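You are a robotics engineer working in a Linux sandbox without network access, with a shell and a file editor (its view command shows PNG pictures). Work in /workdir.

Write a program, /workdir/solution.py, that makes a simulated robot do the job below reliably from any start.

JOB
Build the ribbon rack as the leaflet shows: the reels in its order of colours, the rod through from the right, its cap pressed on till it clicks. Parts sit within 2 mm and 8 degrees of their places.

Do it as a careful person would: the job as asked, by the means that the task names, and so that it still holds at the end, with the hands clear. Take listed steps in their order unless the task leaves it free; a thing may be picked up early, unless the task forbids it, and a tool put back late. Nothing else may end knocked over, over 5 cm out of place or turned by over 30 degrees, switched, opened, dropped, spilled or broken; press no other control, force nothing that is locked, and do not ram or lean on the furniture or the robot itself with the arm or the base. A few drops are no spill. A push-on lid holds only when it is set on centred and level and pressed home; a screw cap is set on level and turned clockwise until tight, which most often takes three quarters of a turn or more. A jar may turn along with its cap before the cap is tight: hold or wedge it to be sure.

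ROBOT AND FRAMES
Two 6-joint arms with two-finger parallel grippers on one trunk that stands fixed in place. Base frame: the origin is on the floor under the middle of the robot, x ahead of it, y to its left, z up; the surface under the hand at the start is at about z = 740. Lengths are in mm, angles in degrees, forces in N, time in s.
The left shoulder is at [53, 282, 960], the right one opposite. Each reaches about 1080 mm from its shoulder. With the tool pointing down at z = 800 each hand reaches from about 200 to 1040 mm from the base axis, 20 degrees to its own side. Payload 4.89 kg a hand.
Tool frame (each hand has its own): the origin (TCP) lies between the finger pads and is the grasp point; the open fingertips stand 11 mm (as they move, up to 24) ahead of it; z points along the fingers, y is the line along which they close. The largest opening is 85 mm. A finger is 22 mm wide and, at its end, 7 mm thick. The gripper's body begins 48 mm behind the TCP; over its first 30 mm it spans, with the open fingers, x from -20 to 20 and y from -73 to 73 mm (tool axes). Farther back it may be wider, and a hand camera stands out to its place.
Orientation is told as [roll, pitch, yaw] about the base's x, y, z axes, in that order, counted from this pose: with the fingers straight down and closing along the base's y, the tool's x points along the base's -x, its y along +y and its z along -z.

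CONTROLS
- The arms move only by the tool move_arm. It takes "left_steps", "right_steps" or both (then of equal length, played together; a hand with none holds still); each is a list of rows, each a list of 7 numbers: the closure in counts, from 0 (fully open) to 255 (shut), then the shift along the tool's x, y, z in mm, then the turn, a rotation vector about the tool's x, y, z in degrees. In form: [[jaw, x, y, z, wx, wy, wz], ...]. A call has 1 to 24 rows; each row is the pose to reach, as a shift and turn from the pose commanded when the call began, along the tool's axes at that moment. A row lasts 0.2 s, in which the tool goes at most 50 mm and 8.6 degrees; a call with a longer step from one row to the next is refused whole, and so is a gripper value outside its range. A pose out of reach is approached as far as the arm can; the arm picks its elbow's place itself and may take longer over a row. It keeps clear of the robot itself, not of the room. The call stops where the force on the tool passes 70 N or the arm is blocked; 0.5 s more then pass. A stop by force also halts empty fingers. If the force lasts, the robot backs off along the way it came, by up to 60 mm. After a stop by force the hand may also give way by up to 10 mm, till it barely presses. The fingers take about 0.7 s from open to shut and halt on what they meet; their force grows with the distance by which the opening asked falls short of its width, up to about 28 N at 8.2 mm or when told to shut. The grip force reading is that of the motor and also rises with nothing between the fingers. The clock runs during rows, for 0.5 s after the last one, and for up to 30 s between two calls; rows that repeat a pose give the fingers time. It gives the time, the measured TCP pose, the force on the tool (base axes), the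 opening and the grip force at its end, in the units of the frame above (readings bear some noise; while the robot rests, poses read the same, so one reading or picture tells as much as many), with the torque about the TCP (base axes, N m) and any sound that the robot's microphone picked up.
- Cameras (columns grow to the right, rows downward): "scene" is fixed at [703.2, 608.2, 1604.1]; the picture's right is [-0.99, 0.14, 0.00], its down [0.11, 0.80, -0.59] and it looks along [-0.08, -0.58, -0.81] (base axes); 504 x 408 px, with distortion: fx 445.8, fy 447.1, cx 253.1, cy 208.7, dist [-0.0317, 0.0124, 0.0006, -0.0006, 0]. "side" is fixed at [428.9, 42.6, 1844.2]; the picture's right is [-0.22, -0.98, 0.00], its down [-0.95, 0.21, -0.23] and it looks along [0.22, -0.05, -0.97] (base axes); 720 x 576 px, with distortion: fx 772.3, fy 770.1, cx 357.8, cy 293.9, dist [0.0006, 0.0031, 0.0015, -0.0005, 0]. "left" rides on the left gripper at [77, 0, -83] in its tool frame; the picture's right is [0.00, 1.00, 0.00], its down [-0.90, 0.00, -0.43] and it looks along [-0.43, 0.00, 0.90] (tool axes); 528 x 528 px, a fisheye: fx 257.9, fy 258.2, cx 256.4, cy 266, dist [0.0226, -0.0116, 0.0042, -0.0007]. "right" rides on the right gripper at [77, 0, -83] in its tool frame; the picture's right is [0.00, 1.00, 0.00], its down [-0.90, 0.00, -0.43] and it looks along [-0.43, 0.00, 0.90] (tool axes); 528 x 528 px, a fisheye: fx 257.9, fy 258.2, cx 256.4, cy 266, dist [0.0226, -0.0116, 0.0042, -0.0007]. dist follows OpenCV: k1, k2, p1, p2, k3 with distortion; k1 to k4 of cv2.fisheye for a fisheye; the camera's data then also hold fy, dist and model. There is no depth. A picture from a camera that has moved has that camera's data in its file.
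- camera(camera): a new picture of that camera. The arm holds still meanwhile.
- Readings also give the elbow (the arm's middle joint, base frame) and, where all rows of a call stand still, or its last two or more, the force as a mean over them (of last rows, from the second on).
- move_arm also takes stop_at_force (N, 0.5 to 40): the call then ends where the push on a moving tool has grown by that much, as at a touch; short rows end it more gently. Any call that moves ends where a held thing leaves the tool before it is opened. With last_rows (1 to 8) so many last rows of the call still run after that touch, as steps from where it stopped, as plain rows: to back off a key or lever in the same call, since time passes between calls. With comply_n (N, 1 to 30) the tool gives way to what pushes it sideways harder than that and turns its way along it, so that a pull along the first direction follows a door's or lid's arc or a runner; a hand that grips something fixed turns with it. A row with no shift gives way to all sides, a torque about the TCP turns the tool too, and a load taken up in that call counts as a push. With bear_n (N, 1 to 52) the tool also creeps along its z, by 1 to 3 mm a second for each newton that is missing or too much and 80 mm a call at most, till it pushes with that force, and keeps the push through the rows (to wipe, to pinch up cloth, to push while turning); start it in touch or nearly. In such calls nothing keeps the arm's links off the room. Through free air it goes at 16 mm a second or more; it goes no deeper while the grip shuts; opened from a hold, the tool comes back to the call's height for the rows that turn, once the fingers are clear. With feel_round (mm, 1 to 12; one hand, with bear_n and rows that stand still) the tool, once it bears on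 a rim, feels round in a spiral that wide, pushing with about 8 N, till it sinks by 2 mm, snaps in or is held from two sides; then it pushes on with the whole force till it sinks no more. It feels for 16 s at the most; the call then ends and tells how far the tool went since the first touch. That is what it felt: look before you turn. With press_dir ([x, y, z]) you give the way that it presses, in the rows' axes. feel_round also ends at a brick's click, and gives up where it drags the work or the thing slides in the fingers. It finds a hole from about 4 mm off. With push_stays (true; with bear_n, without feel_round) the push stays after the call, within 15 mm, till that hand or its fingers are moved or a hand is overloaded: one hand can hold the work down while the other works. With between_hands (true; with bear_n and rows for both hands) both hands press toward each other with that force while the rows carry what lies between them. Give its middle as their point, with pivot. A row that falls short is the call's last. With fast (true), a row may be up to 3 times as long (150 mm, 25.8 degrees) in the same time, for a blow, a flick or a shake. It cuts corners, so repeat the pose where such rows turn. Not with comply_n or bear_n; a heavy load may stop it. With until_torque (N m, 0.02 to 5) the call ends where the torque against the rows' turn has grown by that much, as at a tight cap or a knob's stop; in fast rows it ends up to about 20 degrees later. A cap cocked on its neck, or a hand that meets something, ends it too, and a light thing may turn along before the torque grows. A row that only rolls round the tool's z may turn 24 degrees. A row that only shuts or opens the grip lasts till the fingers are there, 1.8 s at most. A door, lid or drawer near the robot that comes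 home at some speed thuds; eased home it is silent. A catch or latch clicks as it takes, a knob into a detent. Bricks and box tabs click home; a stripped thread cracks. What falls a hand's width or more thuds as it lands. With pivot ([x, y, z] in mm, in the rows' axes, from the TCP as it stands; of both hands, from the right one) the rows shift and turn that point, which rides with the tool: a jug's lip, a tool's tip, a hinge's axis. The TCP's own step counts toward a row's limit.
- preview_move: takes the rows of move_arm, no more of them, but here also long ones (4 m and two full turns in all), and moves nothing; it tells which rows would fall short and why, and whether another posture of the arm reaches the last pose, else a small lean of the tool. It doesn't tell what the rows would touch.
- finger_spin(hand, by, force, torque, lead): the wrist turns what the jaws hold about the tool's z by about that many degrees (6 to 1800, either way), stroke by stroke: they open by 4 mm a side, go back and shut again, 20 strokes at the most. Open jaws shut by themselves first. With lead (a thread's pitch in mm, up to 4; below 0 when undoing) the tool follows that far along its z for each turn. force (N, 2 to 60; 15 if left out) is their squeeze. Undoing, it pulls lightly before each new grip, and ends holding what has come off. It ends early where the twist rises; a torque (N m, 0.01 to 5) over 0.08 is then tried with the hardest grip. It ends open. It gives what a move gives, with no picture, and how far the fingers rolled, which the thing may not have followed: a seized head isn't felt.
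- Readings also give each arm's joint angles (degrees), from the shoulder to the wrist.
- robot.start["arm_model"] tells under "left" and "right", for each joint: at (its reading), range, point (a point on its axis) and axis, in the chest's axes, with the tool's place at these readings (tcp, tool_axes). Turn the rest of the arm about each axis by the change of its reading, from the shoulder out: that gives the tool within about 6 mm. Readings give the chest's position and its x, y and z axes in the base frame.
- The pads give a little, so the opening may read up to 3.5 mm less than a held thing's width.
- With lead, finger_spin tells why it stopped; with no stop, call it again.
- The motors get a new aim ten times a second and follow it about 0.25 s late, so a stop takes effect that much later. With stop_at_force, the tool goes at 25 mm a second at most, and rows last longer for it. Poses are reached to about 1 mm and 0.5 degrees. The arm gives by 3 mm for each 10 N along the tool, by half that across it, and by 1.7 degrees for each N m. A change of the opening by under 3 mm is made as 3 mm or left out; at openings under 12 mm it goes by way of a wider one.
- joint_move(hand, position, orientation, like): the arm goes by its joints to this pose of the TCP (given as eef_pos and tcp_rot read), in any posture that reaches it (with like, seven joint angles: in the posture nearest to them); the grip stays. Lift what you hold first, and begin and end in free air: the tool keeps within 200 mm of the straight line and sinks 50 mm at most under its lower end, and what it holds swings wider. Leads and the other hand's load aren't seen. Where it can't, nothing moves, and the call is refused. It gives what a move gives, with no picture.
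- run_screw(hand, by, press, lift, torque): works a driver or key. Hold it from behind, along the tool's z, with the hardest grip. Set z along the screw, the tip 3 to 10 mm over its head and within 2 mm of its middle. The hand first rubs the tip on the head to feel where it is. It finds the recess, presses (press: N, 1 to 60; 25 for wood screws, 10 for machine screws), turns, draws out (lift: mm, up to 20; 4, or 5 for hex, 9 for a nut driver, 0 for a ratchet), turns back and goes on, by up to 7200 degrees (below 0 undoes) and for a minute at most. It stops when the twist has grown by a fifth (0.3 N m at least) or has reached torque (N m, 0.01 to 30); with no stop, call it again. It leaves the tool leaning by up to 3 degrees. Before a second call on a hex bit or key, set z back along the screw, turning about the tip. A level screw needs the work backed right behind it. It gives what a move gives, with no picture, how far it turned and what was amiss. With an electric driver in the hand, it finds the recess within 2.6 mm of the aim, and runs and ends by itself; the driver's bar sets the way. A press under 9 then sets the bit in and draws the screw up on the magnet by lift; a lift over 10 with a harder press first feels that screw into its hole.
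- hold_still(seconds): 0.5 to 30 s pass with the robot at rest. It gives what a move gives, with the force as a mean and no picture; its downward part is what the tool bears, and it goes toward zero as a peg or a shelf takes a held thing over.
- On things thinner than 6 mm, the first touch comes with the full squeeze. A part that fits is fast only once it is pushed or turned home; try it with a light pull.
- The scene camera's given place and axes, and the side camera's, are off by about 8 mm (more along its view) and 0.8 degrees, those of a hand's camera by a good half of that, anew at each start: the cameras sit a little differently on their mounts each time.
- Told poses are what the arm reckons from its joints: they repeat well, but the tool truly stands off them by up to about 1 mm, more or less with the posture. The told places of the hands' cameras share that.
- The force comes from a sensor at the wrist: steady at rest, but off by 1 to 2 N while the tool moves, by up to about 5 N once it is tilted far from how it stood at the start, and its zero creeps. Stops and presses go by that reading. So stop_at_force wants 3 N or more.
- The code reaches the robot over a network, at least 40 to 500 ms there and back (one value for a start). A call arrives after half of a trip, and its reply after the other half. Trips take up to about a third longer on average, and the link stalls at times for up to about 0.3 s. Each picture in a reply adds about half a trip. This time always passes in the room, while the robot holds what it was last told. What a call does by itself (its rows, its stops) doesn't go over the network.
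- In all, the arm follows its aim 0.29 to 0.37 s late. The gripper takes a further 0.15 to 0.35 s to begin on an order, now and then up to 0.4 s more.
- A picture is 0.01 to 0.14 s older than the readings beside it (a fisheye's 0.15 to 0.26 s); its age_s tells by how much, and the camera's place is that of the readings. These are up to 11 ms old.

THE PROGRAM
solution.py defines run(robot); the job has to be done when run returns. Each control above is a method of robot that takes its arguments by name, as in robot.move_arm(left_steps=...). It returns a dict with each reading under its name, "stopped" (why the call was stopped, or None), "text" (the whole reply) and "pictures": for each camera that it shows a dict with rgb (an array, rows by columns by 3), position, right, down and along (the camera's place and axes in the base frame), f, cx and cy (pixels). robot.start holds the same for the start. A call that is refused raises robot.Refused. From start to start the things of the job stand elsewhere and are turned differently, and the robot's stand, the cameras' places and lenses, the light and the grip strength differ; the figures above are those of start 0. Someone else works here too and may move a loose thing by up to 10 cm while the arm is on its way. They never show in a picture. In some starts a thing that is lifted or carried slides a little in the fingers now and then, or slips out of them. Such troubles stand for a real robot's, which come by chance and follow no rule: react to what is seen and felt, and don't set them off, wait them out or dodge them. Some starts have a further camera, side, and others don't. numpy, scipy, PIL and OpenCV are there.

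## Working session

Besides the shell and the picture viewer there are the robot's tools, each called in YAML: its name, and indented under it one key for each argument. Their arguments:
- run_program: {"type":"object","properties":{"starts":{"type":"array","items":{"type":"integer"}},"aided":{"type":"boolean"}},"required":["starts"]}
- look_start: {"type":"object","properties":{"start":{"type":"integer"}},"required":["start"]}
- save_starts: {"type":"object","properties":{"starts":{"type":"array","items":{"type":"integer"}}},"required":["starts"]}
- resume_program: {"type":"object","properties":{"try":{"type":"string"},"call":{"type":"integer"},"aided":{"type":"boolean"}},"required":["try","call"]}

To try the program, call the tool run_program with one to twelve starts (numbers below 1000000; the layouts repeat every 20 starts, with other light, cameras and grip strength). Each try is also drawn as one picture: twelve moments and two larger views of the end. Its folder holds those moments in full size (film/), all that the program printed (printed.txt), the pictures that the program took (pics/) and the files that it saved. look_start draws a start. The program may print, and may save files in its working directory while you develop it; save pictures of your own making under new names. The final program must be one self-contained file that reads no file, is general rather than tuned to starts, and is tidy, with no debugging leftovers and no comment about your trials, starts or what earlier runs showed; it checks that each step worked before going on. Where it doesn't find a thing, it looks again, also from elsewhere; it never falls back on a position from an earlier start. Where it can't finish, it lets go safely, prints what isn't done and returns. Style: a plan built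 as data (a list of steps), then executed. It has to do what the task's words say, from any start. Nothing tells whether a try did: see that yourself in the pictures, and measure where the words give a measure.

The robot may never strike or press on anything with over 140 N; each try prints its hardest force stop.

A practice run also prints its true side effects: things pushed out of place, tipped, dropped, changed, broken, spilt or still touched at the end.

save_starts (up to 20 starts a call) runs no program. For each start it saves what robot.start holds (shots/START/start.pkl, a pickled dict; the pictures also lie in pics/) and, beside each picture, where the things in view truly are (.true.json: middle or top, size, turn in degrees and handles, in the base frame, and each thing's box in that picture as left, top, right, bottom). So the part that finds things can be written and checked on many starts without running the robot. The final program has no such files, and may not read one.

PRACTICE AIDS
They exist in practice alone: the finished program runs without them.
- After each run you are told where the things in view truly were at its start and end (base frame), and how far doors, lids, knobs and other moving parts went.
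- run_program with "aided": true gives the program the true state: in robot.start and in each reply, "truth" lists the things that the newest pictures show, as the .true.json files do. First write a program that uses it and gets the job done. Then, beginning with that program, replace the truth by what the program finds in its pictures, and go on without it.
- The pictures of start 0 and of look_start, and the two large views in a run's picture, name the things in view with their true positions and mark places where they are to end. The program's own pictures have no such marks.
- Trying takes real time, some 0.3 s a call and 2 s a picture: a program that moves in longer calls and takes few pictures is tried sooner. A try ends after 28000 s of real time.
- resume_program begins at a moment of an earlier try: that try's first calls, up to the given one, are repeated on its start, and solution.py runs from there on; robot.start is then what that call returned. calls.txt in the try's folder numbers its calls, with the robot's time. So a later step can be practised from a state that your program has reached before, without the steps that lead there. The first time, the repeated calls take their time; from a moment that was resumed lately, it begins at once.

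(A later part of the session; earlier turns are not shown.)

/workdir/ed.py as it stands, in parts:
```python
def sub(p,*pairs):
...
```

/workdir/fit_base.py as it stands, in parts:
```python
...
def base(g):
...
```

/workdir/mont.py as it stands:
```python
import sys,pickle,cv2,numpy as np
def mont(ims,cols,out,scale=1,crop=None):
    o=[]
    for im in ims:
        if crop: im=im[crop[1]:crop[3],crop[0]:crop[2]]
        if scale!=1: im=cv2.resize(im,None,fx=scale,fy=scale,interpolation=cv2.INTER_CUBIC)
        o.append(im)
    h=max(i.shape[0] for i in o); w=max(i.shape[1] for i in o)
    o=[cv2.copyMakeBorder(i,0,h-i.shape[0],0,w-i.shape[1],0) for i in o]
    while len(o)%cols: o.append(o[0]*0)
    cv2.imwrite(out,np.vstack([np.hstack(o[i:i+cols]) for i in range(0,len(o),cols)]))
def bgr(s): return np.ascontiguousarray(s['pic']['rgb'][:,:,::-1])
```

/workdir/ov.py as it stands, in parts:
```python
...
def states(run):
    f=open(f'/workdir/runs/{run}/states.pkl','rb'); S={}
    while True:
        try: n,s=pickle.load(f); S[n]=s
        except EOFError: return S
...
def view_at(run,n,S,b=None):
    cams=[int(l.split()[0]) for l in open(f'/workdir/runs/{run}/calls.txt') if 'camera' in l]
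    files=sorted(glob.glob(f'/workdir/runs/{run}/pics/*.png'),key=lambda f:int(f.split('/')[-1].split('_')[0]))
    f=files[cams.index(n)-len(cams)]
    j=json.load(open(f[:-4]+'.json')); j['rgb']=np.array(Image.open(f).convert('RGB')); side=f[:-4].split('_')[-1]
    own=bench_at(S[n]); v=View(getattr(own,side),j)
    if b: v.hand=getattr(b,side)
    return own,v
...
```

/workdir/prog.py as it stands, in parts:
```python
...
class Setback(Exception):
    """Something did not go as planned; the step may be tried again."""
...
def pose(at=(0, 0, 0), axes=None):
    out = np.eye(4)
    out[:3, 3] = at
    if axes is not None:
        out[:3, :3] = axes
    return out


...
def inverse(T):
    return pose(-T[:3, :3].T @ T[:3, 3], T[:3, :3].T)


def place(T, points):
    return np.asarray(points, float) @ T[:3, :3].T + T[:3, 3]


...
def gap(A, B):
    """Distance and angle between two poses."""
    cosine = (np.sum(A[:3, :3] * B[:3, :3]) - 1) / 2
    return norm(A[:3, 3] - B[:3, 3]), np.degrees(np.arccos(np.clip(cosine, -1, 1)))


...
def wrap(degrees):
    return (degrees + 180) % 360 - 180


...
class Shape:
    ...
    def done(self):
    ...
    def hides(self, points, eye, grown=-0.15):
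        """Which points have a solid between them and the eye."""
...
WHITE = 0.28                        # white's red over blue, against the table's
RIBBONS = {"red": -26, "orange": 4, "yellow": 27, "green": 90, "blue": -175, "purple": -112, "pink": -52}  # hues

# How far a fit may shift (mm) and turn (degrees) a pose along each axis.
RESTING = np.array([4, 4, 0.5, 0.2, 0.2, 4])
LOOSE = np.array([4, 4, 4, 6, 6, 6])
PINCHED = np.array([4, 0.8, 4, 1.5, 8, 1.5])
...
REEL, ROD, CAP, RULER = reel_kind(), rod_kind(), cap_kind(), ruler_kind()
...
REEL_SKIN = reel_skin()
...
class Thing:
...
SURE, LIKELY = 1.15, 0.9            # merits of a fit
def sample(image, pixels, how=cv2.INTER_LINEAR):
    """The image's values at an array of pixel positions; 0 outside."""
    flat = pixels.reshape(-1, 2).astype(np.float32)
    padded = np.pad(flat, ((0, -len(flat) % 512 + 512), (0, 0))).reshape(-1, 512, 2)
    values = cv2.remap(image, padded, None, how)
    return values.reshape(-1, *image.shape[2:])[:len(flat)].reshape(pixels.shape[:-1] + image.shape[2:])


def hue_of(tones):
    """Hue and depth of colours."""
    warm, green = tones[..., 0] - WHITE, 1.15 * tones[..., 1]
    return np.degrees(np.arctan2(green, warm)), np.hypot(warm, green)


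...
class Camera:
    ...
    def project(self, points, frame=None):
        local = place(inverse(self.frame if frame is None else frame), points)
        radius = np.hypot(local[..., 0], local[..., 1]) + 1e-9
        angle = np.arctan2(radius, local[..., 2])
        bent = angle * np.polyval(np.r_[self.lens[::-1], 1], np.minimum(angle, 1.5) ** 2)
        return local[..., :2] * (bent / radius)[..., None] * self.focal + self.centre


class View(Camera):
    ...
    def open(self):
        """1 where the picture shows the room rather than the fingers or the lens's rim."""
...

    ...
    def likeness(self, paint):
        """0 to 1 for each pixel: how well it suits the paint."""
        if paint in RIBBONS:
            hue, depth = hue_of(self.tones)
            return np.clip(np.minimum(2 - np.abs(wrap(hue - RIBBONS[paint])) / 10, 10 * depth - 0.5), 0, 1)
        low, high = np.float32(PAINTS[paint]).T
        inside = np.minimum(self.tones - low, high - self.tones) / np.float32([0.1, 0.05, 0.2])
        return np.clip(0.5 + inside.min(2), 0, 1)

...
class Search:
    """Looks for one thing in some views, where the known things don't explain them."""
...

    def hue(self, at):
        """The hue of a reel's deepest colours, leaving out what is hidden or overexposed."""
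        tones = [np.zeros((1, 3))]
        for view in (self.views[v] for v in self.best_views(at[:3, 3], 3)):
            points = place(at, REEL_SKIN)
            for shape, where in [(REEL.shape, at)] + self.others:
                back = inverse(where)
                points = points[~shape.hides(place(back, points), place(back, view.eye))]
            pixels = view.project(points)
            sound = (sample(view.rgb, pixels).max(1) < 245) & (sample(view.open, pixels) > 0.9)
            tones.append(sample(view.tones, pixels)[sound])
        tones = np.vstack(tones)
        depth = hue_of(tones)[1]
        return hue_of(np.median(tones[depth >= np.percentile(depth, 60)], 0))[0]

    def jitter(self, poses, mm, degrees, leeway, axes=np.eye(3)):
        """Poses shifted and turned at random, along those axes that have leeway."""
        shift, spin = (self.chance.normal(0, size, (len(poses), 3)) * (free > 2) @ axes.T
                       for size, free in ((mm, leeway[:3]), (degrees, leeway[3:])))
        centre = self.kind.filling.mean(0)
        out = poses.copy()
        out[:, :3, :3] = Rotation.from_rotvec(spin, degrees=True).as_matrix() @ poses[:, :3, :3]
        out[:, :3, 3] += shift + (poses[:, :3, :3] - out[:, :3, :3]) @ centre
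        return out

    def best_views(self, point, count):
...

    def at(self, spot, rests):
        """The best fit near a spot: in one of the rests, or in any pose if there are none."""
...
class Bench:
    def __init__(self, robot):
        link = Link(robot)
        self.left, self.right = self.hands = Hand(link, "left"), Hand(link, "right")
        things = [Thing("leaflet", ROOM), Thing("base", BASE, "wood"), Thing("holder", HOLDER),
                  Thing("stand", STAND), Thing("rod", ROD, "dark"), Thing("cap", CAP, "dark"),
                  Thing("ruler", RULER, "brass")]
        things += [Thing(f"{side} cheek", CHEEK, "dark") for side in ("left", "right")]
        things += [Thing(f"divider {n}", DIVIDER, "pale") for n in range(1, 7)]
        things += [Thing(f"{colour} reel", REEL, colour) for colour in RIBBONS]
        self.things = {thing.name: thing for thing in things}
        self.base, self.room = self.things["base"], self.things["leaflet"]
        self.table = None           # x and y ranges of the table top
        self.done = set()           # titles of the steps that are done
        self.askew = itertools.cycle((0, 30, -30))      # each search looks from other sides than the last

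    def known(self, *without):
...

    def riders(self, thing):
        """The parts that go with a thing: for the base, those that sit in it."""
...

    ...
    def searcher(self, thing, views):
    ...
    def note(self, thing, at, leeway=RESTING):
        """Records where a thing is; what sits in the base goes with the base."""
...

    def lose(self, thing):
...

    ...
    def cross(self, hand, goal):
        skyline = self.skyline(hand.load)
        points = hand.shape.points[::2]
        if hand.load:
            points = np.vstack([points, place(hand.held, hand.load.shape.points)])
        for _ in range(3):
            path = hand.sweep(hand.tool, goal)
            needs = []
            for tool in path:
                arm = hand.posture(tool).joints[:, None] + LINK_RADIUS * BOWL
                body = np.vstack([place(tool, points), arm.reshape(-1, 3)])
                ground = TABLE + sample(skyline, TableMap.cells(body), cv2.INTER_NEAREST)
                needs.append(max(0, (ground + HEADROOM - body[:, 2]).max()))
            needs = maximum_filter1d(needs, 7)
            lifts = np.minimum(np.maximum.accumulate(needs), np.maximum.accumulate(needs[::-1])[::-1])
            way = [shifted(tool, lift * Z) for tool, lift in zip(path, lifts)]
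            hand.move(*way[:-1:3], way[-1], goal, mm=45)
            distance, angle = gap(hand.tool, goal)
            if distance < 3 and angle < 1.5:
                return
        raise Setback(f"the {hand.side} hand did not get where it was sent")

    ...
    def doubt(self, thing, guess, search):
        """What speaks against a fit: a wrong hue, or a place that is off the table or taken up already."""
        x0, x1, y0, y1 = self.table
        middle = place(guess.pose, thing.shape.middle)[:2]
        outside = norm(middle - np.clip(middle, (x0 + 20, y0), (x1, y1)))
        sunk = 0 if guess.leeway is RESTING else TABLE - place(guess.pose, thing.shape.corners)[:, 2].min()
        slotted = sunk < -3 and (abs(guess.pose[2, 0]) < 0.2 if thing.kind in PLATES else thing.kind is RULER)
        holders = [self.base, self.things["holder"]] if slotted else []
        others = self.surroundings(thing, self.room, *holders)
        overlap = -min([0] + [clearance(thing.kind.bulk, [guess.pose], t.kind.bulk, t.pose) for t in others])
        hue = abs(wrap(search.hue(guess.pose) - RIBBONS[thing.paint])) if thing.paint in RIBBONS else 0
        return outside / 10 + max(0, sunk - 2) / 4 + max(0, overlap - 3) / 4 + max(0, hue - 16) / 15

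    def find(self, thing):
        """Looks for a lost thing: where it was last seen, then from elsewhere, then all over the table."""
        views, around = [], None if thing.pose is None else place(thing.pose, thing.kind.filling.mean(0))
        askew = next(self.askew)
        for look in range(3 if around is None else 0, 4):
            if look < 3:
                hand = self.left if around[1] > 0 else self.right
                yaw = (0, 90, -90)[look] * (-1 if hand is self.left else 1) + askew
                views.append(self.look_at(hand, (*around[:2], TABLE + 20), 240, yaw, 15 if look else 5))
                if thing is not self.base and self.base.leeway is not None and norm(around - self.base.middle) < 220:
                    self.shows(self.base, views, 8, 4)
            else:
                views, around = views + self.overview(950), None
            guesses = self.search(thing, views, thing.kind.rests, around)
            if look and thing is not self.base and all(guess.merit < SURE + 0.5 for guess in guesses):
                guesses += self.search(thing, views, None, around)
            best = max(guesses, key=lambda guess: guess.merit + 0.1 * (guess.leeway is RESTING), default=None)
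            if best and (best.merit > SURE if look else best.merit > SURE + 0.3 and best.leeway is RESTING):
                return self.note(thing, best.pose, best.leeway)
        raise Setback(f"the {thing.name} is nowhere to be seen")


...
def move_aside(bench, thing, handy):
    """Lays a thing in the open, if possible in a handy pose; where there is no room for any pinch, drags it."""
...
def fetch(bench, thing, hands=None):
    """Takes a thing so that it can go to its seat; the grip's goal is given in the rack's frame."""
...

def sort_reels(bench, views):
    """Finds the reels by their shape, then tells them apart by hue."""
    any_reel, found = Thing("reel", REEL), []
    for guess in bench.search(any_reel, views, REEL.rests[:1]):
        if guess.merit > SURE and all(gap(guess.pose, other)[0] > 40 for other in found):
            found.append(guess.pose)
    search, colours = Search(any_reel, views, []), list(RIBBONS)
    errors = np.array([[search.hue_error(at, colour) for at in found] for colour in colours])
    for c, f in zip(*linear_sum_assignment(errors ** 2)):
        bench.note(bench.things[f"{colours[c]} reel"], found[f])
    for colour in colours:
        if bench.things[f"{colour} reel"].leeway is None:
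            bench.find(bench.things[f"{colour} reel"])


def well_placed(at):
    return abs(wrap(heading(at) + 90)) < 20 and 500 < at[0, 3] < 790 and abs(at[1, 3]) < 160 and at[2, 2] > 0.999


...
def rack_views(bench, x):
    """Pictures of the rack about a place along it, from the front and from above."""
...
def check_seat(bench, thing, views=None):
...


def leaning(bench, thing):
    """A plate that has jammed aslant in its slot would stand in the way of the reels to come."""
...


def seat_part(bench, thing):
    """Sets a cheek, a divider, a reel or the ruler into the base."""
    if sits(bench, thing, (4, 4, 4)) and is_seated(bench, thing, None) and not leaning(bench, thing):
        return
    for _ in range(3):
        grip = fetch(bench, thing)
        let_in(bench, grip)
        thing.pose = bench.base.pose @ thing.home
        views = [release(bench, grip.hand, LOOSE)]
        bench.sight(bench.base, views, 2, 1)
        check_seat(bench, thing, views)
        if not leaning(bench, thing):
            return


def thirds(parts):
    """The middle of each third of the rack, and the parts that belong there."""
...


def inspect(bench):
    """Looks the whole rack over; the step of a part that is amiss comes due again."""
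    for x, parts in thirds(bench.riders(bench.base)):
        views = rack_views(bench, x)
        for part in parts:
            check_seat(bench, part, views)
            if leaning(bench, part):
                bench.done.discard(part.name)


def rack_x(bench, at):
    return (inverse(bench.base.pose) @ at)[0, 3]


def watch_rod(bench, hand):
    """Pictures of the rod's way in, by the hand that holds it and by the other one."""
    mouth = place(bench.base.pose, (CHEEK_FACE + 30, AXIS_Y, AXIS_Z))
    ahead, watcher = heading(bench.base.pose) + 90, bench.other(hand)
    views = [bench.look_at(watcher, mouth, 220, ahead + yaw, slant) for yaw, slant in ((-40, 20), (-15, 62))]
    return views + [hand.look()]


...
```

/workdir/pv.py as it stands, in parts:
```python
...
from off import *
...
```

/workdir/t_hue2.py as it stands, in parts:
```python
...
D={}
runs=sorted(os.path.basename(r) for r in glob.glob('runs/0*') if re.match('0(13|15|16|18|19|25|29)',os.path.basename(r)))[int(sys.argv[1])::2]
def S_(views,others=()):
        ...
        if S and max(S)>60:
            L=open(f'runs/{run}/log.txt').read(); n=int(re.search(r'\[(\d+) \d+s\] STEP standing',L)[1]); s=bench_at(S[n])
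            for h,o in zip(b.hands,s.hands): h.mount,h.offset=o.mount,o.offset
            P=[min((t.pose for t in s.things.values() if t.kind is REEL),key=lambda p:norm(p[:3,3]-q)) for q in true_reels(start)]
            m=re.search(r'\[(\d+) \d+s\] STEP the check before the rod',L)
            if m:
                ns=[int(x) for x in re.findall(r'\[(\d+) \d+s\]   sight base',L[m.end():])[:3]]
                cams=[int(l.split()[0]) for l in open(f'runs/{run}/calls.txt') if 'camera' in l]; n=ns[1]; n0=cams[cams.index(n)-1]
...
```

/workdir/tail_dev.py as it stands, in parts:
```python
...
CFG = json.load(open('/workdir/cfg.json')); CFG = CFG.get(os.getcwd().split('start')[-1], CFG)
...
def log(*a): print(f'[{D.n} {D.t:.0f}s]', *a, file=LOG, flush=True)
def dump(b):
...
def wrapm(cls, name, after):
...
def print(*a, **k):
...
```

```bash
cd /workdir && cat tail_dev.py build.py ed.py; cat cfg.json
```

```text
# ---- dev tail ----
import pickle, time, os, json, traceback, sys
np.set_printoptions(precision=1, suppress=True, linewidth=200)
CFG = json.load(open('/workdir/cfg.json')); CFG = CFG.get(os.getcwd().split('start')[-1], CFG)
LOG = open('log.txt', 'w'); STATES = open('states.pkl', 'wb')
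D = type('D', (), dict(n=0, bench=None, t=0.0, truth=None, cpu=0))
def log(*a): print(f'[{D.n} {D.t:.0f}s]', *a, file=LOG, flush=True)
def dump(b):
    return dict(table=b.table, done=set(b.done), things={k: {f: getattr(t, f) for f in ('pose', 'leeway', 'seat', 'home')} for k, t in b.things.items()},
                hands={h.side: dict(mount=h.mount, offset=h.offset, jaw=h.jaw, load=h.load and h.load.name, held=h.held, pinch=h.pinch and dict(vars(h.pinch)), backing=h.backing) for h in b.hands},
                readings={k: v for k, v in b.left.link.readings.items() if k not in ('pictures',)})
def restore(b, s):
    b.table = s['table']; b.done = s.get('done', set())
    for k, v in s['things'].items(): b.things[k].__dict__.update(v)
    for h in b.hands:
        h.__dict__.update(s['hands'][h.side]); h.load = h.load and b.things[h.load]; h.pinch = h.pinch and Pinch(**h.pinch)
_call = Link.call
RNG = np.random.default_rng(int(os.getcwd().split('start')[-1]) + CFG.get('seed', 0))
DROPS = {}   # rows of carrying before the fingers open
for word, (count, rows) in CFG.get('drops', {}).items():
    names = [p.title for p in PLAN if p.seat is not None and word in p.title]
    for name in RNG.permutation(names)[:count]: DROPS[str(name)] = RNG.uniform(0.05, 1) * rows
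def fumble(a):
    for h in D.bench.hands:
        rows = a.get(h.side + '_steps')
        if rows and h.load and h.load.name in DROPS and ('stop_at_force' not in a or h.load.kind is ROD):
            name = h.load.name; i = max(1, int(DROPS[name]) + 1); DROPS[name] -= len(rows)
            if i < min(len(rows), 13):
                del DROPS[name]; jaw = int(max(0, 255 * (1 - (h.pinch.width + 16) / 85)))
                on = (rows[i:i + 3] + [rows[:i + 3][-1]] * 5)[:5]
                a[h.side + '_steps'] = rows[:i] + [[jaw, *r[1:]] for r in on] + [[255, *on[-1][1:]]] * 5
                a.pop('stop_at_force', None)
                return True
def call(self, control, **a):
    if D.bench: pickle.dump((D.n, dump(D.bench)), STATES); STATES.flush()
    fumbled = control == 'move_arm' and D.bench and fumble(a)
    r = _call(self, control, **a); D.n += 1; D.t = r.get('time', D.t)
    if fumbled: r['stopped'] = 'practice drop'
    if control == 'camera': D.truth = r.get('truth')
    heard = [l for l in r['text'].split('\n') if 'heard' in l or 'sound' in l]
    if r.get('stopped') or heard or ('left_steps' in a and 'right_steps' in a):
        sides = [s for s in ('left', 'right') if s + '_steps' in a]
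        log('  !', (r.get('stopped') or '')[:75], heard, *[(s, np.array(r[s + '_eef_pos']), np.array(r[s + '_force'])) for s in sides])
    return r
Link.call = call
def versus(t):
    names = {'base': 'rack base'}
    own = names.get(t.name) or {CHEEK: 'end cheek', DIVIDER: 'divider', REEL: 'ribbon reel'}.get(t.kind)
    c = [np.array(q['centre']) for q in (D.truth or []) if q['name'] == own and 'centre' in q]
    if not c or t.pose is None: return ''
    e = min((t.middle - q for q in c), key=norm)
    return f'err{e}'
_near = Search.near
def near(self, at, *a, **k):
    t = time.process_time(); g = _near(self, at, *a, **k); D.last = f'm{g.merit:.2f} q{g.quality:.2f} n{g.support} moved{place(g.pose, g.shape.middle) - place(at, g.shape.middle)} {gap(g.pose, at)[1]:.1f}deg cpu{time.process_time() - t:.1f}'
    return g
Search.near = near
def wrapm(cls, name, after):
    f = getattr(cls, name) if cls else globals()[name]
    def g(*a, **k):
        r = None
        try:
            r = f(*a, **k); return r
        finally:
            try: after(r, *a, **k)
            except Exception as e: log('logfail', name, repr(e))
    if cls: setattr(cls, name, g)
    else: globals()[name] = g
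wrapm(Bench, 'shows', lambda r, b, t, *a, **k: log('  sight', t.name, D.last, versus(t)))
wrapm(Bench, 'shows_held', lambda r, b, h, *a: log('  held', h.load.name, D.last, versus(h.load), 'w', h.width))
wrapm(Bench, 'search', lambda r, b, t, v, rests, *a, **k: log('  search', t.name, len(v), 'views', 'rests' if rests else 'free', *[f'{g.merit:.2f}{g.pose[:3, 3].round()}' for g in r[:3]]))
wrapm(Bench, 'find', lambda r, b, t: log('  find', t.name, t.leeway is not None, versus(t)))
wrapm(None, 'choose_grip', lambda g, b, t, at, p, *a, **k: at is t.pose and log('  grip', t.name, f'w{p.width}+{p.slack}', g and f"{g.hand.side} c{g.cost:.1f} t{tilt(g.start @ g.tool):.0f}/{tilt(g.goal @ g.tool):.0f} s{g.short:.0f}"))
wrapm(Hand, 'fingers', lambda r, h, o: log('  fingers', h.side, o, '->', h.width))
_print = print
def print(*a, **k):
    if not k: log('PRINT', *a)
    _print(*a, **k)
_init = Bench.__init__
def init(self, robot):
    _init(self, robot); D.bench = self
    res = CFG.get('resume')
    if res:
        f = open(f"/workdir/runs/{res['try']}/states.pkl", 'rb')
        while True:
            n, s = pickle.load(f)
            if n == res['call']: break
        restore(self, s); D.n = n
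        for p in PLAN:
            if p.seat is not None and p.title in self.done: self.things[p.title].home = p.seat
        self.left.link.clicked = 'cap' in self.done
        if 'step' in res: self.done = {p.title for p in PLAN[:[p.title for p in PLAN].index(res['step'])]}
    if CFG.get('until'): PLAN[:] = PLAN[:[p.title for p in PLAN].index(CFG['until']) + 1]
Bench.__init__ = init
_carry = carry_out
def carry_out(b, step):
    log('STEP', step.title, f'cpu {time.process_time():.0f}'); return _carry(b, step)
wrapm(Bench, 'in_rack', lambda g, b, t, v: log('  in_rack', t.name, len(v), f'q{g.quality:.2f} n{g.support}', place(inverse(b.base.pose) @ g.pose, t.shape.middle) - place(t.home, t.shape.middle)))
_run = run
def run(robot):
    try: _run(robot)
    except Exception:
        log(traceback.format_exc()); _print('CRASH', traceback.format_exc()[-300:])
    if D.bench: pickle.dump((D.n, dump(D.bench)), STATES); STATES.flush()
    log('END', f'cpu {time.process_time():.0f} rss {__import__("resource").getrusage(0).ru_maxrss >> 10}')
import glob,sys
s=''.join(open(f).read() for f in sorted(glob.glob('/workdir/src/*.py')))
open('/workdir/prog.py','w').write(s)
if len(sys.argv)>1:
    open('/workdir/solution.py','w').write(s if sys.argv[1]=='final' else s+'\n\n'+open(sys.argv[1]).read())
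def sub(p,*pairs):
    p='/workdir/src/'+[f for f in __import__('os').listdir('/workdir/src') if f.startswith(p)][0]; s=open(p).read()
    for a,b in zip(pairs[::2],pairs[1::2]):
        if isinstance(a,tuple):
            i=s.index(a[0]); j=s.index(a[1],i+1) if a[1] else len(s); s=s[:i]+b+s[j:]
        else:
            assert s.count(a)==1,(s.count(a),a); s=s.replace(a,b)
    open(p,'w').write(s)
{"126":{"resume":{"try":"025_start126","call":384},"until":"cap"},
 "124":{"resume":{"try":"025_start124","call":643},"until":"cap"},
 "120":{"resume":{"try":"025_start120","call":127},"until":"divider 3"},
 "127":{"resume":{"try":"025_start127","call":201},"until":"divider 5"}}
```

```bash
cd /workdir && export OMP_NUM_THREADS=1 OPENBLAS_NUM_THREADS=1 && python3 - <<'E'
from ed import sub
sub('20', ('RIBBONS = {','\n\n# How far a fit'), '''RIBBONS = {"red": (-27, 1.25), "orange": (3, 1.25), "yellow": (23, 1.05), "green": (91, 0.65),      # hue and depth
           "blue": (-176, 0.9), "purple": (-113, 0.64), "pink": (-52, 0.42)}''')
sub('30', 'np.abs(wrap(hue - RIBBONS[paint])) / 10', 'np.abs(wrap(hue - RIBBONS[paint][0])) / 10',
 ('    def hue(self, at):','    def jitter('), '''    def colour_errors(self, at):
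        """How far a reel's deepest tones are from each ribbon's, leaving out what is hidden or badly exposed."""
        tones = [np.full((1, 3), 0.01)]
        for view in (self.views[v] for v in self.best_views(at[:3, 3], 3)):
            points = place(at, REEL_SKIN)
            for shape, where in [(REEL.shape, at)] + self.others:
                back = inverse(where)
                points = points[~shape.hides(place(back, points), place(back, view.eye))]
            seen, rgb, clear, table = (sample(image, view.project(points))
                                       for image in (view.tones, view.rgb, view.open, view.likeness("table")))
            tones.append(seen[(rgb.max(1) < 245) & (seen[:, 2] > -1.5) & (clear > 0.9) & (table < 0.5)])
        tones = np.vstack(tones)
        depths = hue_of(tones)[1]
        hue, depth = hue_of(np.median(tones[depths >= np.percentile(depths, 60)], 0))
        return {colour: np.hypot(wrap(hue - own[0]), 35 * np.log(depth / own[1])) for colour, own in RIBBONS.items()}

''')
sub('50', ('        hue = abs(wrap(search.hue','\n    def find('), '''        errors = search.colour_errors(guess.pose) if thing.paint in RIBBONS else {thing.paint: 0}
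        colour = max(0, errors[thing.paint] - 22) / 15 + (errors[thing.paint] - min(errors.values())) / 15
        return outside / 10 + max(0, sunk - 2) / 4 + max(0, overlap - 3) / 4 + colour
''', 'a wrong hue, or a place', 'a wrong colour, or a place')
sub('80', ('def sort_reels(','def well_placed('), '''def name_reels(bench, errors):
    """The reel that each of some sightings is, given their colour errors; no reel is named twice."""
    table = np.array([list(row.values()) for row in errors]).reshape(-1, len(RIBBONS))
    return {row: bench.reels[column] for row, column in zip(*linear_sum_assignment(table ** 2))}


def sort_reels(bench, views):
    """Finds the reels by their shape, then tells them apart by colour."""
    any_reel, found = Thing("reel", REEL), []
    for guess in bench.search(any_reel, views, REEL.rests[:1]):
        if guess.merit > SURE and all(gap(guess.pose, other)[0] > 40 for other in found):
            found.append(guess.pose)
    search = Search(any_reel, views, [])
    for index, reel in name_reels(bench, [search.colour_errors(at) for at in found]).items():
        bench.note(reel, found[index])
    for reel in bench.reels:
        if reel.leeway is None:
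            bench.find(reel)


''',
'''    for _ in range(3):
        grip = fetch(bench, thing)
        let_in''','''    for _ in range(3):
        clear_seat(bench, thing)
        grip = fetch(bench, thing)
        let_in''',
'def seat_part(','''def clear_seat(bench, thing):
    """Lays out on the table any reel that has got into another one's place."""
    for other in bench.known(thing):
        if other.kind is thing.kind is REEL and gap(other.pose, bench.base.pose @ thing.home)[0] < 20:
            move_aside(bench, other, lambda at: abs(at[2, 0]) > 0.9)


def seat_part(''',
('def inspect(','def rack_x('),'''def inspect(bench):
    """Looks the whole rack over; the step of a part that is amiss comes due again."""
    seats, errors = [], []
    for x, parts in thirds(bench.riders(bench.base)):
        views = rack_views(bench, x)
        for part in parts:
            check_seat(bench, part, views)
            if leaning(bench, part):
                bench.done.discard(part.name)
            if part.kind is REEL:
                seats.append(part.seat)
                errors.append(bench.searcher(part, views).colour_errors(part.pose))
    mistaken = {reel: seats[index] for index, reel in name_reels(bench, errors).items() if reel.seat is not seats[index]}
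    for reel, seat in mistaken.items():
        bench.lose(reel)
        bench.note(reel, bench.base.pose @ seat, LOOSE)
    if mistaken:
        raise Setback("the reels are not in the leaflet's order")


''')
sub('50','''        things += [Thing(f"{colour} reel", REEL, colour) for colour in RIBBONS]
        self.things = {thing.name: thing for thing in things}''','''        self.reels = [Thing(f"{colour} reel", REEL, colour) for colour in RIBBONS]
        self.things = {thing.name: thing for thing in things + self.reels}''')
E
python3 build.py; awk 'length>120' prog.py; grep -n "RIBBONS" prog.py; cat off.py ov.py
```

```text
    mistaken = {reel: seats[index] for index, reel in name_reels(bench, errors).items() if reel.seat is not seats[index]}
383:RIBBONS = {"red": (-27, 1.25), "orange": (3, 1.25), "yellow": (23, 1.05), "green": (91, 0.65),      # hue and depth
640:        if paint in RIBBONS:
642:            return np.clip(np.minimum(2 - np.abs(wrap(hue - RIBBONS[paint][0])) / 10, 10 * depth - 0.5), 0, 1)
867:        return {colour: np.hypot(wrap(hue - own[0]), 35 * np.log(depth / own[1])) for colour, own in RIBBONS.items()}
1154:        self.reels = [Thing(f"{colour} reel", REEL, colour) for colour in RIBBONS]
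1382:        errors = search.colour_errors(guess.pose) if thing.paint in RIBBONS else {thing.paint: 0}
1842:    table = np.array([list(row.values()) for row in errors]).reshape(-1, len(RIBBONS))
2155:    *(Step(f"{colour} reel", seat_part, pose(((n - 3) * PITCH, AXIS_Y, AXIS_Z))) for n, colour in enumerate(RIBBONS)),
# offline helpers
from prog import *
import pickle,glob,time,sys
from mont import mont
np.set_printoptions(precision=2,suppress=True,linewidth=170)
class R0: pass
def load(f):
    shots=pickle.load(open(f,'rb')); r=R0(); r.start=shots[0]; L=Link(r)
    H={s:Hand(L,s) for s in('left','right')}; views=[]
    for s in shots:
        L.readings=s; v=View(H[s['cam']],s['pic']); v.tag=s['tag']; v.shot=s; views.append(v)
    return views,H,shots[0].get('truth')
def start(n): return load(glob.glob(f'/workdir/runs/00[67]_start{n}/e.pkl')[0])
def draw(v,things,scale=2,crop=False,others=(),col=(0,255,0)):
    im=cv2.resize(v.rgb[:,:,::-1],None,fx=scale,fy=scale,interpolation=cv2.INTER_CUBIC); P=[]
    for i,(sh,T) in enumerate(things):
        idx=v.shown(sh,T,[t for j,t in enumerate(things) if j!=i]+list(others))
        for p in (v.project(place(T,sh.points[idx]))+.5)*scale-.5:
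            cv2.circle(im,tuple(int(round(a*4)) for a in p),3,col,-1,cv2.LINE_AA,2); P.append(p)
    if crop and P:
        P=np.array(P); lo=np.maximum(P.min(0)-crop,0).astype(int); hi=(P.max(0)+crop).astype(int); im=im[lo[1]:hi[1],lo[0]:hi[0]]
    return im
def topview(views,h=0):
    return np.dstack([TableMap.of(views,[v.rgb[...,c].astype(np.float32) for v in views],h) for c in (2,1,0)]).astype(np.uint8)
def cell(p): return tuple(int(round(a)) for a in ((np.array(p[:2])-TableMap.ORIGIN)/TableMap.CELL)[::-1])
def calibrated(n):
    V,H,T=start(n); c=pickle.load(open(f'/workdir/v/cal{n}.pkl','rb'))
    for k,h in H.items(): h.mount,h.offset=c['cal'][k]
    m,f=c['m'],c['f']
    known=[Thing('room',ROOM,pose=on_table(*f,0)),Thing('base',BASE,'wood',c['base'])]
    return V,H,T,known,TableMap.area(m[0]-390,f[0]+170,m[1]-585,m[1]+585)
# usage: ov.py RUN n1 n2 ... [-c crop] [-r raw]; draws the program's world on its pictures
from off import *
import json
from PIL import Image
def states(run):
    f=open(f'/workdir/runs/{run}/states.pkl','rb'); S={}
    while True:
        try: n,s=pickle.load(f); S[n]=s
        except EOFError: return S
def bench_at(s):
    r=R0(); r.start=s['readings']; b=Bench(r); b.table=s['table']
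    for k,v in s['things'].items(): b.things[k].__dict__.update(v)
    for h in b.hands: h.__dict__.update(s['hands'][h.side]); h.load=h.load and b.things[h.load]; h.pinch=h.pinch and Pinch(**h.pinch) if hasattr(h,"pinch") and isinstance(h.pinch,dict) else None
    return b
def view_at(run,n,S,b=None):
    cams=[int(l.split()[0]) for l in open(f'/workdir/runs/{run}/calls.txt') if 'camera' in l]
    files=sorted(glob.glob(f'/workdir/runs/{run}/pics/*.png'),key=lambda f:int(f.split('/')[-1].split('_')[0]))
    f=files[cams.index(n)-len(cams)]
    j=json.load(open(f[:-4]+'.json')); j['rgb']=np.array(Image.open(f).convert('RGB')); side=f[:-4].split('_')[-1]
    own=bench_at(S[n]); v=View(getattr(own,side),j)
    if b: v.hand=getattr(b,side)
    return own,v
if __name__=='__main__':
    run=glob.glob(f'/workdir/runs/{sys.argv[1]}*')[0].split('/')[-1]; S=states(run); ims=[]
    args=sys.argv[2:]; raw='-r' in args; full='-f' in args
    for n in [int(a) for a in args if a[0]!='-']:
        b,v=view_at(run,n,S)
        im=draw(v,[] if raw else [(t.shape,t.pose) for t in b.known(b.room)],scale=2)
        im=cv2.resize(im,None,fx=.62,fy=.62,interpolation=cv2.INTER_AREA) if full else im[300:940,200:840]
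        cv2.putText(im,str(n),(5,20),0,.7,(0,255,255),2); ims.append(im)
    k=min(len(ims),3 if len(ims)!=4 else 2)
    while len(ims)%k: ims.append(ims[0]*0)
    cv2.imwrite('/workdir/v/a.png',np.vstack([np.hstack(ims[i:i+k]) for i in range(0,len(ims),k)]))
```

```bash
cd /workdir && export OMP_NUM_THREADS=1 OPENBLAS_NUM_THREADS=1 && python3 - <<'E'
from ed import sub
sub('80','''    mistaken = {reel: seats[index] for index, reel in name_reels(bench, errors).items() if reel.seat is not seats[index]}
''','''    mistaken = {reel: seats[row] for row, reel in name_reels(bench, errors).items() if reel.seat is not seats[row]}
''','''    for index, reel in name_reels(bench, [search.colour_errors(at) for at in found]).items():
        bench.note(reel, found[index])''','''    for row, reel in name_reels(bench, [search.colour_errors(at) for at in found]).items():
        bench.note(reel, found[row])''')
E
python3 build.py; awk 'length>120' prog.py
cat > t_hue5.py <<'E'
from pv import *
from ov import states,bench_at,view_at
import re
runs=sorted(os.path.basename(r) for r in glob.glob('runs/0*') if re.match('0(13|15|16|18|19|25|29)',os.path.basename(r)))[int(sys.argv[1])::2]
M=[];OWN=[]
for run in runs:
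    try:
        S=states(run); L=open(f'runs/{run}/log.txt').read()
    except Exception: continue
    m=re.search(r'\[(\d+) \d+s\] STEP the check before the rod',L)
    if not m: continue
    ns=[int(x) for x in re.findall(r'\[(\d+) \d+s\]   sight base',L[m.end():])[:3]]
    cams=[int(l.split()[0]) for l in open(f'runs/{run}/calls.txt') if 'camera' in l]; E=[]
    for n,own in zip(ns,((0,1),(2,3,4),(5,6))):
        r,v=view_at(run,n,S); _,v0=view_at(run,cams[cams.index(n)-1],S)
        E+=[r.searcher(r.reels[i],[v0,v]).colour_errors(r.reels[i].pose) for i in own]
    e=np.array([list(x.values()) for x in E]); OWN.append(np.diag(e))
    M.append(min((e[i,j]**2+e[j,i]**2-e[i,i]**2-e[j,j]**2) for i in range(7) for j in range(i)))
    if any(r.reels[k] is not t for k,t in name_reels(r,E).items()): print('BAD',run)
print(len(M),'margins',np.sort(M)[:5].round(),'own max',np.max(OWN,0).round())
E
python3 t_hue5.py 0 & python3 t_hue5.py 1; wait
```

```text
19 margins [392. 498. 501. 532. 596.] own max [ 7. 15. 14.  7.  8.  5. 24.]
20 margins [487. 555. 561. 579. 583.] own max [ 8. 22. 14.  8. 35.  5. 27.]
```

save_starts:
  starts: [1000,1001]

```text
shots/1000: start.pkl, pics/000_scene.true.json, pics/000_right.true.json, pics/000_left.true.json, pics/000_side.true.json
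shots/1001: start.pkl, pics/000_scene.true.json, pics/000_right.true.json, pics/000_left.true.json, pics/000_side.true.json
```

```bash
cd /workdir && export OMP_NUM_THREADS=1 OPENBLAS_NUM_THREADS=1 && python3 - <<'E'
s=open('tail_dev.py').read()
s=s.replace("_run = run\n","""def mislabel(r, b, v):
    log('  reels', *[(t.paint, t.pose[:2, 3].round()) for t in b.reels])
    for cyc in CFG.get('swap', []):
        ts = [b.things[c + ' reel'] for c in cyc]; ps = [t.pose for t in ts]
        for t, p in zip(ts, ps[1:] + ps[:1]): t.pose = p
wrapm(None, 'sort_reels', mislabel)
wrapm(Bench, 'viewpoint', lambda r, b, h, *a: r is None and log('  no viewpoint', h.side, *a))
_run = run
""")
open('tail_dev.py','w').write(s)
import json
json.dump({"206":{},"207":{},"129":{"swap":[["blue","purple","pink"]]},"130":{"swap":[["red","orange"]]}},open('cfg.json','w'))
E
python3 build.py tail_dev.py; cat runs/029_start207/printed.txt; ls runs/029_start207; grep -n . runs/029_start207/calls.txt | tail -3
```

```text
rod: the left hand finds no place to look from
the rack is built
calls.txt
film
film.png
pics
printed.txt
solution.py
482:482 1077.2 s move_arm
483:483 1078.5 s move_arm
484:484 1082.8 s move_arm
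```

run_program:
  starts: [206,207,129,130]

```text
start 206: the program ran to its end; ended at 955 s after 424 calls; force stops 0; side effects: none; picture: runs/031_start206/film.png
truly, at the start (base frame, mm): rack base middle [735.0, -16.0, 758.0], turned -90.0 degrees; end cheek middle [797.0, 306.0, 784.0], turned -106.0 degrees; divider middle [723.0, 375.0, 778.0], turned -106.0 degrees; divider middle [711.0, 330.0, 778.0], turned -106.0 degrees; divider middle [686.0, 242.0, 778.0], turned -106.0 degrees; divider middle [810.0, 351.0, 778.0], turned -106.0 degrees; divider middle [785.0, 262.0, 778.0], turned -106.0 degrees; divider middle [773.0, 218.0, 778.0], turned -106.0 degrees; end cheek middle [698.0, 286.0, 784.0], turned -106.0 degrees; ribbon reel middle [591.0, -202.0, 751.0], turned 115.0 degrees; ribbon reel middle [879.0, -250.0, 751.0], turned 88.0 degrees; ribbon reel middle [613.0, -461.0, 751.0], turned -17.0 degrees; ribbon reel middle [759.0, -237.0, 751.0], turned 106.0 degrees; ribbon reel middle [760.0, -464.0, 751.0], turned -105.0 degrees; ribbon reel middle [889.0, -382.0, 751.0], turned -156.0 degrees; ribbon reel middle [588.0, -314.0, 751.0], turned 72.0 degrees
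truly, at the end (base frame, mm): rack base middle [735.0, -16.0, 758.0], turned -90.0 degrees; end cheek middle [748.0, -129.0, 787.0], turned -90.0 degrees; divider middle [748.0, -96.0, 781.0], turned -90.0 degrees; divider middle [748.0, -32.0, 781.0], turned -90.0 degrees; divider middle [749.0, 31.0, 781.0], turned -90.0 degrees; divider middle [748.0, -64.0, 781.0], turned -90.0 degrees; divider middle [748.0, -1.0, 781.0], turned -90.0 degrees; divider middle [749.0, 63.0, 781.0], turned -90.0 degrees; end cheek middle [749.0, 96.0, 787.0], turned -90.0 degrees; ribbon reel middle [749.0, 79.0, 789.0], turned 180.0 degrees; ribbon reel middle [749.0, 47.0, 790.0], turned 0.0 degrees; ribbon reel middle [748.0, 16.0, 790.0], turned 0.0 degrees; ribbon reel middle [748.0, -16.0, 790.0], turned 0.0 degrees; ribbon reel middle [748.0, -47.0, 789.0], turned 180.0 degrees; ribbon reel middle [748.0, -79.0, 790.0], turned 180.0 degrees; ribbon reel middle [748.0, -112.0, 790.0], turned 180.0 degrees
the rack is built

start 207: the program ran to its end; ended at 1194 s after 493 calls; force stops 0; side effects: none; picture: runs/031_start207/film.png
truly, at the start (base frame, mm): rack base middle [717.0, -1.0, 758.0], turned -93.0 degrees; end cheek middle [686.0, 369.0, 784.0], turned -64.0 degrees; divider middle [585.0, 371.0, 778.0], turned -64.0 degrees; divider middle [606.0, 330.0, 778.0], turned -64.0 degrees; divider middle [646.0, 247.0, 778.0], turned -64.0 degrees; divider middle [666.0, 410.0, 778.0], turned -64.0 degrees; divider middle [707.0, 328.0, 778.0], turned -64.0 degrees; divider middle [727.0, 286.0, 778.0], turned -64.0 degrees; end cheek middle [626.0, 288.0, 784.0], turned -64.0 degrees; ribbon reel middle [726.0, -283.0, 751.0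], turned 90.0 degrees; ribbon reel middle [822.0, -211.0, 751.0], turned 147.0 degrees; ribbon reel middle [514.0, -316.0, 751.0], turned 14.0 degrees; ribbon reel middle [715.0, -177.0, 751.0], turned 92.0 degrees; ribbon reel middle [676.0, -442.0, 751.0], turned -37.0 degrees; ribbon reel middle [894.0, -365.0, 751.0], turned -102.0 degrees; ribbon reel middle [605.0, -257.0, 751.0], turned -14.0 degrees
truly, at the end (base frame, mm): rack base middle [717.0, -1.0, 758.0], turned -93.0 degrees; end cheek middle [723.0, -115.0, 787.0], turned -93.0 degrees; divider middle [727.0, -49.0, 781.0], turned -93.0 degrees; divider middle [728.0, -18.0, 781.0], turned -93.0 degrees; divider middle [734.0, 77.0, 781.0], turned -93.0 degrees; divider middle [725.0, -81.0, 781.0], turned -93.0 degrees; divider middle [730.0, 14.0, 781.0], turned 87.0 degrees; divider middle [732.0, 45.0, 781.0], turned -93.0 degrees; end cheek middle [735.0, 111.0, 787.0], turned -93.0 degrees; ribbon reel middle [735.0, 93.0, 789.0], turned -3.0 degrees; ribbon reel middle [733.0, 61.0, 790.0], turned -3.0 degrees; ribbon reel middle [731.0, 30.0, 790.0], turned -3.0 degrees; ribbon reel middle [730.0, 0.0, 790.0], turned 177.0 degrees; ribbon reel middle [728.0, -33.0, 790.0], turned -3.0 degrees; ribbon reel middle [726.0, -65.0, 789.0], turned -3.0 degrees; ribbon reel middle [725.0, -96.0, 789.0], turned -3.0 degrees
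divider 3: the divider 3 has left the left hand
divider 3: the divider 3 has left the left hand
green reel: the green reel is not where it was
the rack is built

start 129: the program ran to its end; ended at 1245 s after 529 calls; force stops 0; side effects: none; picture: runs/031_start129/film.png
truly, at the start (base frame, mm): rack base middle [777.0, -82.0, 758.0], turned -91.0 degrees; end cheek middle [750.0, 263.0, 784.0], turned -90.0 degrees; divider middle [660.0, 310.0, 778.0], turned -90.0 degrees; divider middle [660.0, 264.0, 778.0], turned -90.0 degrees; divider middle [660.0, 172.0, 778.0], turned -90.0 degrees; divider middle [750.0, 309.0, 778.0], turned -90.0 degrees; divider middle [750.0, 217.0, 778.0], turned -90.0 degrees; divider middle [750.0, 171.0, 778.0], turned -90.0 degrees; end cheek middle [660.0, 218.0, 784.0], turned -90.0 degrees; ribbon reel middle [734.0, -491.0, 751.0], turned -62.0 degrees; ribbon reel middle [886.0, -227.0, 751.0], turned 90.0 degrees; ribbon reel middle [634.0, -522.0, 751.0], turned 180.0 degrees; ribbon reel middle [782.0, -319.0, 751.0], turned 80.0 degrees; ribbon reel middle [933.0, -507.0, 751.0], turned 111.0 degrees; ribbon reel middle [991.0, -330.0, 751.0], turned -121.0 degrees; ribbon reel middle [608.0, -367.0, 751.0], turned -158.0 degrees
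truly, at the end (base frame, mm): rack base middle [778.0, -82.0, 758.0], turned -90.0 degrees; end cheek middle [790.0, -195.0, 787.0], turned -91.0 degrees; divider middle [790.0, -161.0, 781.0], turned -90.0 degrees; divider middle [791.0, -98.0, 781.0], turned -90.0 degrees; divider middle [791.0, -34.0, 781.0], turned -90.0 degrees; divider middle [790.0, -130.0, 781.0], turned -90.0 degrees; divider middle [791.0, -66.0, 781.0], turned -90.0 degrees; divider middle [792.0, -3.0, 781.0], turned -90.0 degrees; end cheek middle [792.0, 31.0, 787.0], turned -90.0 degrees; ribbon reel middle [792.0, 12.0, 789.0], turned 180.0 degrees; ribbon reel middle [791.0, -19.0, 790.0], turned 0.0 degrees; ribbon reel middle [791.0, -50.0, 790.0], turned 180.0 degrees; ribbon reel middle [791.0, -82.0, 789.0], turned 0.0 degrees; ribbon reel middle [791.0, -113.0, 790.0], turned 0.0 degrees; ribbon reel middle [790.0, -145.0, 789.0], turned 180.0 degrees; ribbon reel middle [790.0, -177.0, 789.0], turned 180.0 degrees
the check before the rod: the reels are not in the leaflet's order
the rack is built

start 130: the program ran to its end; ended at 1518 s after 572 calls; force stops 0; side effects: none; picture: runs/031_start130/film.png
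truly, at the start (base frame, mm): rack base middle [713.0, 1.0, 758.0], turned -97.0 degrees; end cheek middle [789.0, 335.0, 784.0], turned -79.0 degrees; divider middle [692.0, 363.0, 778.0], turned -79.0 degrees; divider middle [701.0, 318.0, 778.0], turned -79.0 degrees; divider middle [718.0, 228.0, 778.0], turned -79.0 degrees; divider middle [780.0, 380.0, 778.0], turned -79.0 degrees; divider middle [798.0, 290.0, 778.0], turned -79.0 degrees; divider middle [806.0, 245.0, 778.0], turned -79.0 degrees; end cheek middle [709.0, 273.0, 784.0], turned -79.0 degrees; ribbon reel middle [711.0, -308.0, 751.0], turned 92.0 degrees; ribbon reel middle [881.0, -320.0, 751.0], turned 151.0 degrees; ribbon reel middle [552.0, -424.0, 751.0], turned -176.0 degrees; ribbon reel middle [791.0, -229.0, 751.0], turned -165.0 degrees; ribbon reel middle [661.0, -388.0, 751.0], turned 161.0 degrees; ribbon reel middle [772.0, -386.0, 751.0], turned -94.0 degrees; ribbon reel middle [699.0, -218.0, 751.0], turned 82.0 degrees
truly, at the end (base frame, mm): rack base middle [712.0, 1.0, 758.0], turned -97.0 degrees; end cheek middle [711.0, -113.0, 787.0], turned -97.0 degrees; divider middle [719.0, -48.0, 781.0], turned -97.0 degrees; divider middle [723.0, -17.0, 781.0], turned -97.0 degrees; divider middle [735.0, 77.0, 781.0], turned -97.0 degrees; divider middle [715.0, -80.0, 781.0], turned -97.0 degrees; divider middle [727.0, 14.0, 781.0], turned -97.0 degrees; divider middle [731.0, 46.0, 781.0], turned -97.0 degrees; end cheek middle [739.0, 111.0, 787.0], turned -97.0 degrees; ribbon reel middle [737.0, 94.0, 789.0], turned -7.0 degrees; ribbon reel middle [733.0, 61.0, 789.0], turned 173.0 degrees; ribbon reel middle [729.0, 30.0, 789.0], turned 173.0 degrees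; ribbon reel middle [725.0, 0.0, 790.0], turned -7.0 degrees; ribbon reel middle [721.0, -32.0, 789.0], turned 173.0 degrees; ribbon reel middle [717.0, -65.0, 789.0], turned -7.0 degrees; ribbon reel middle [714.0, -95.0, 789.0], turned 173.0 degrees
the check before the rod: the reels are not in the leaflet's order
red reel: the orange reel is not where it was
red reel: the red reel is not where it was
the check before the rod: the reels are not in the leaflet's order
red reel: the red reel is not where it was
red reel: the red reel is not where it was
the rack is built
```

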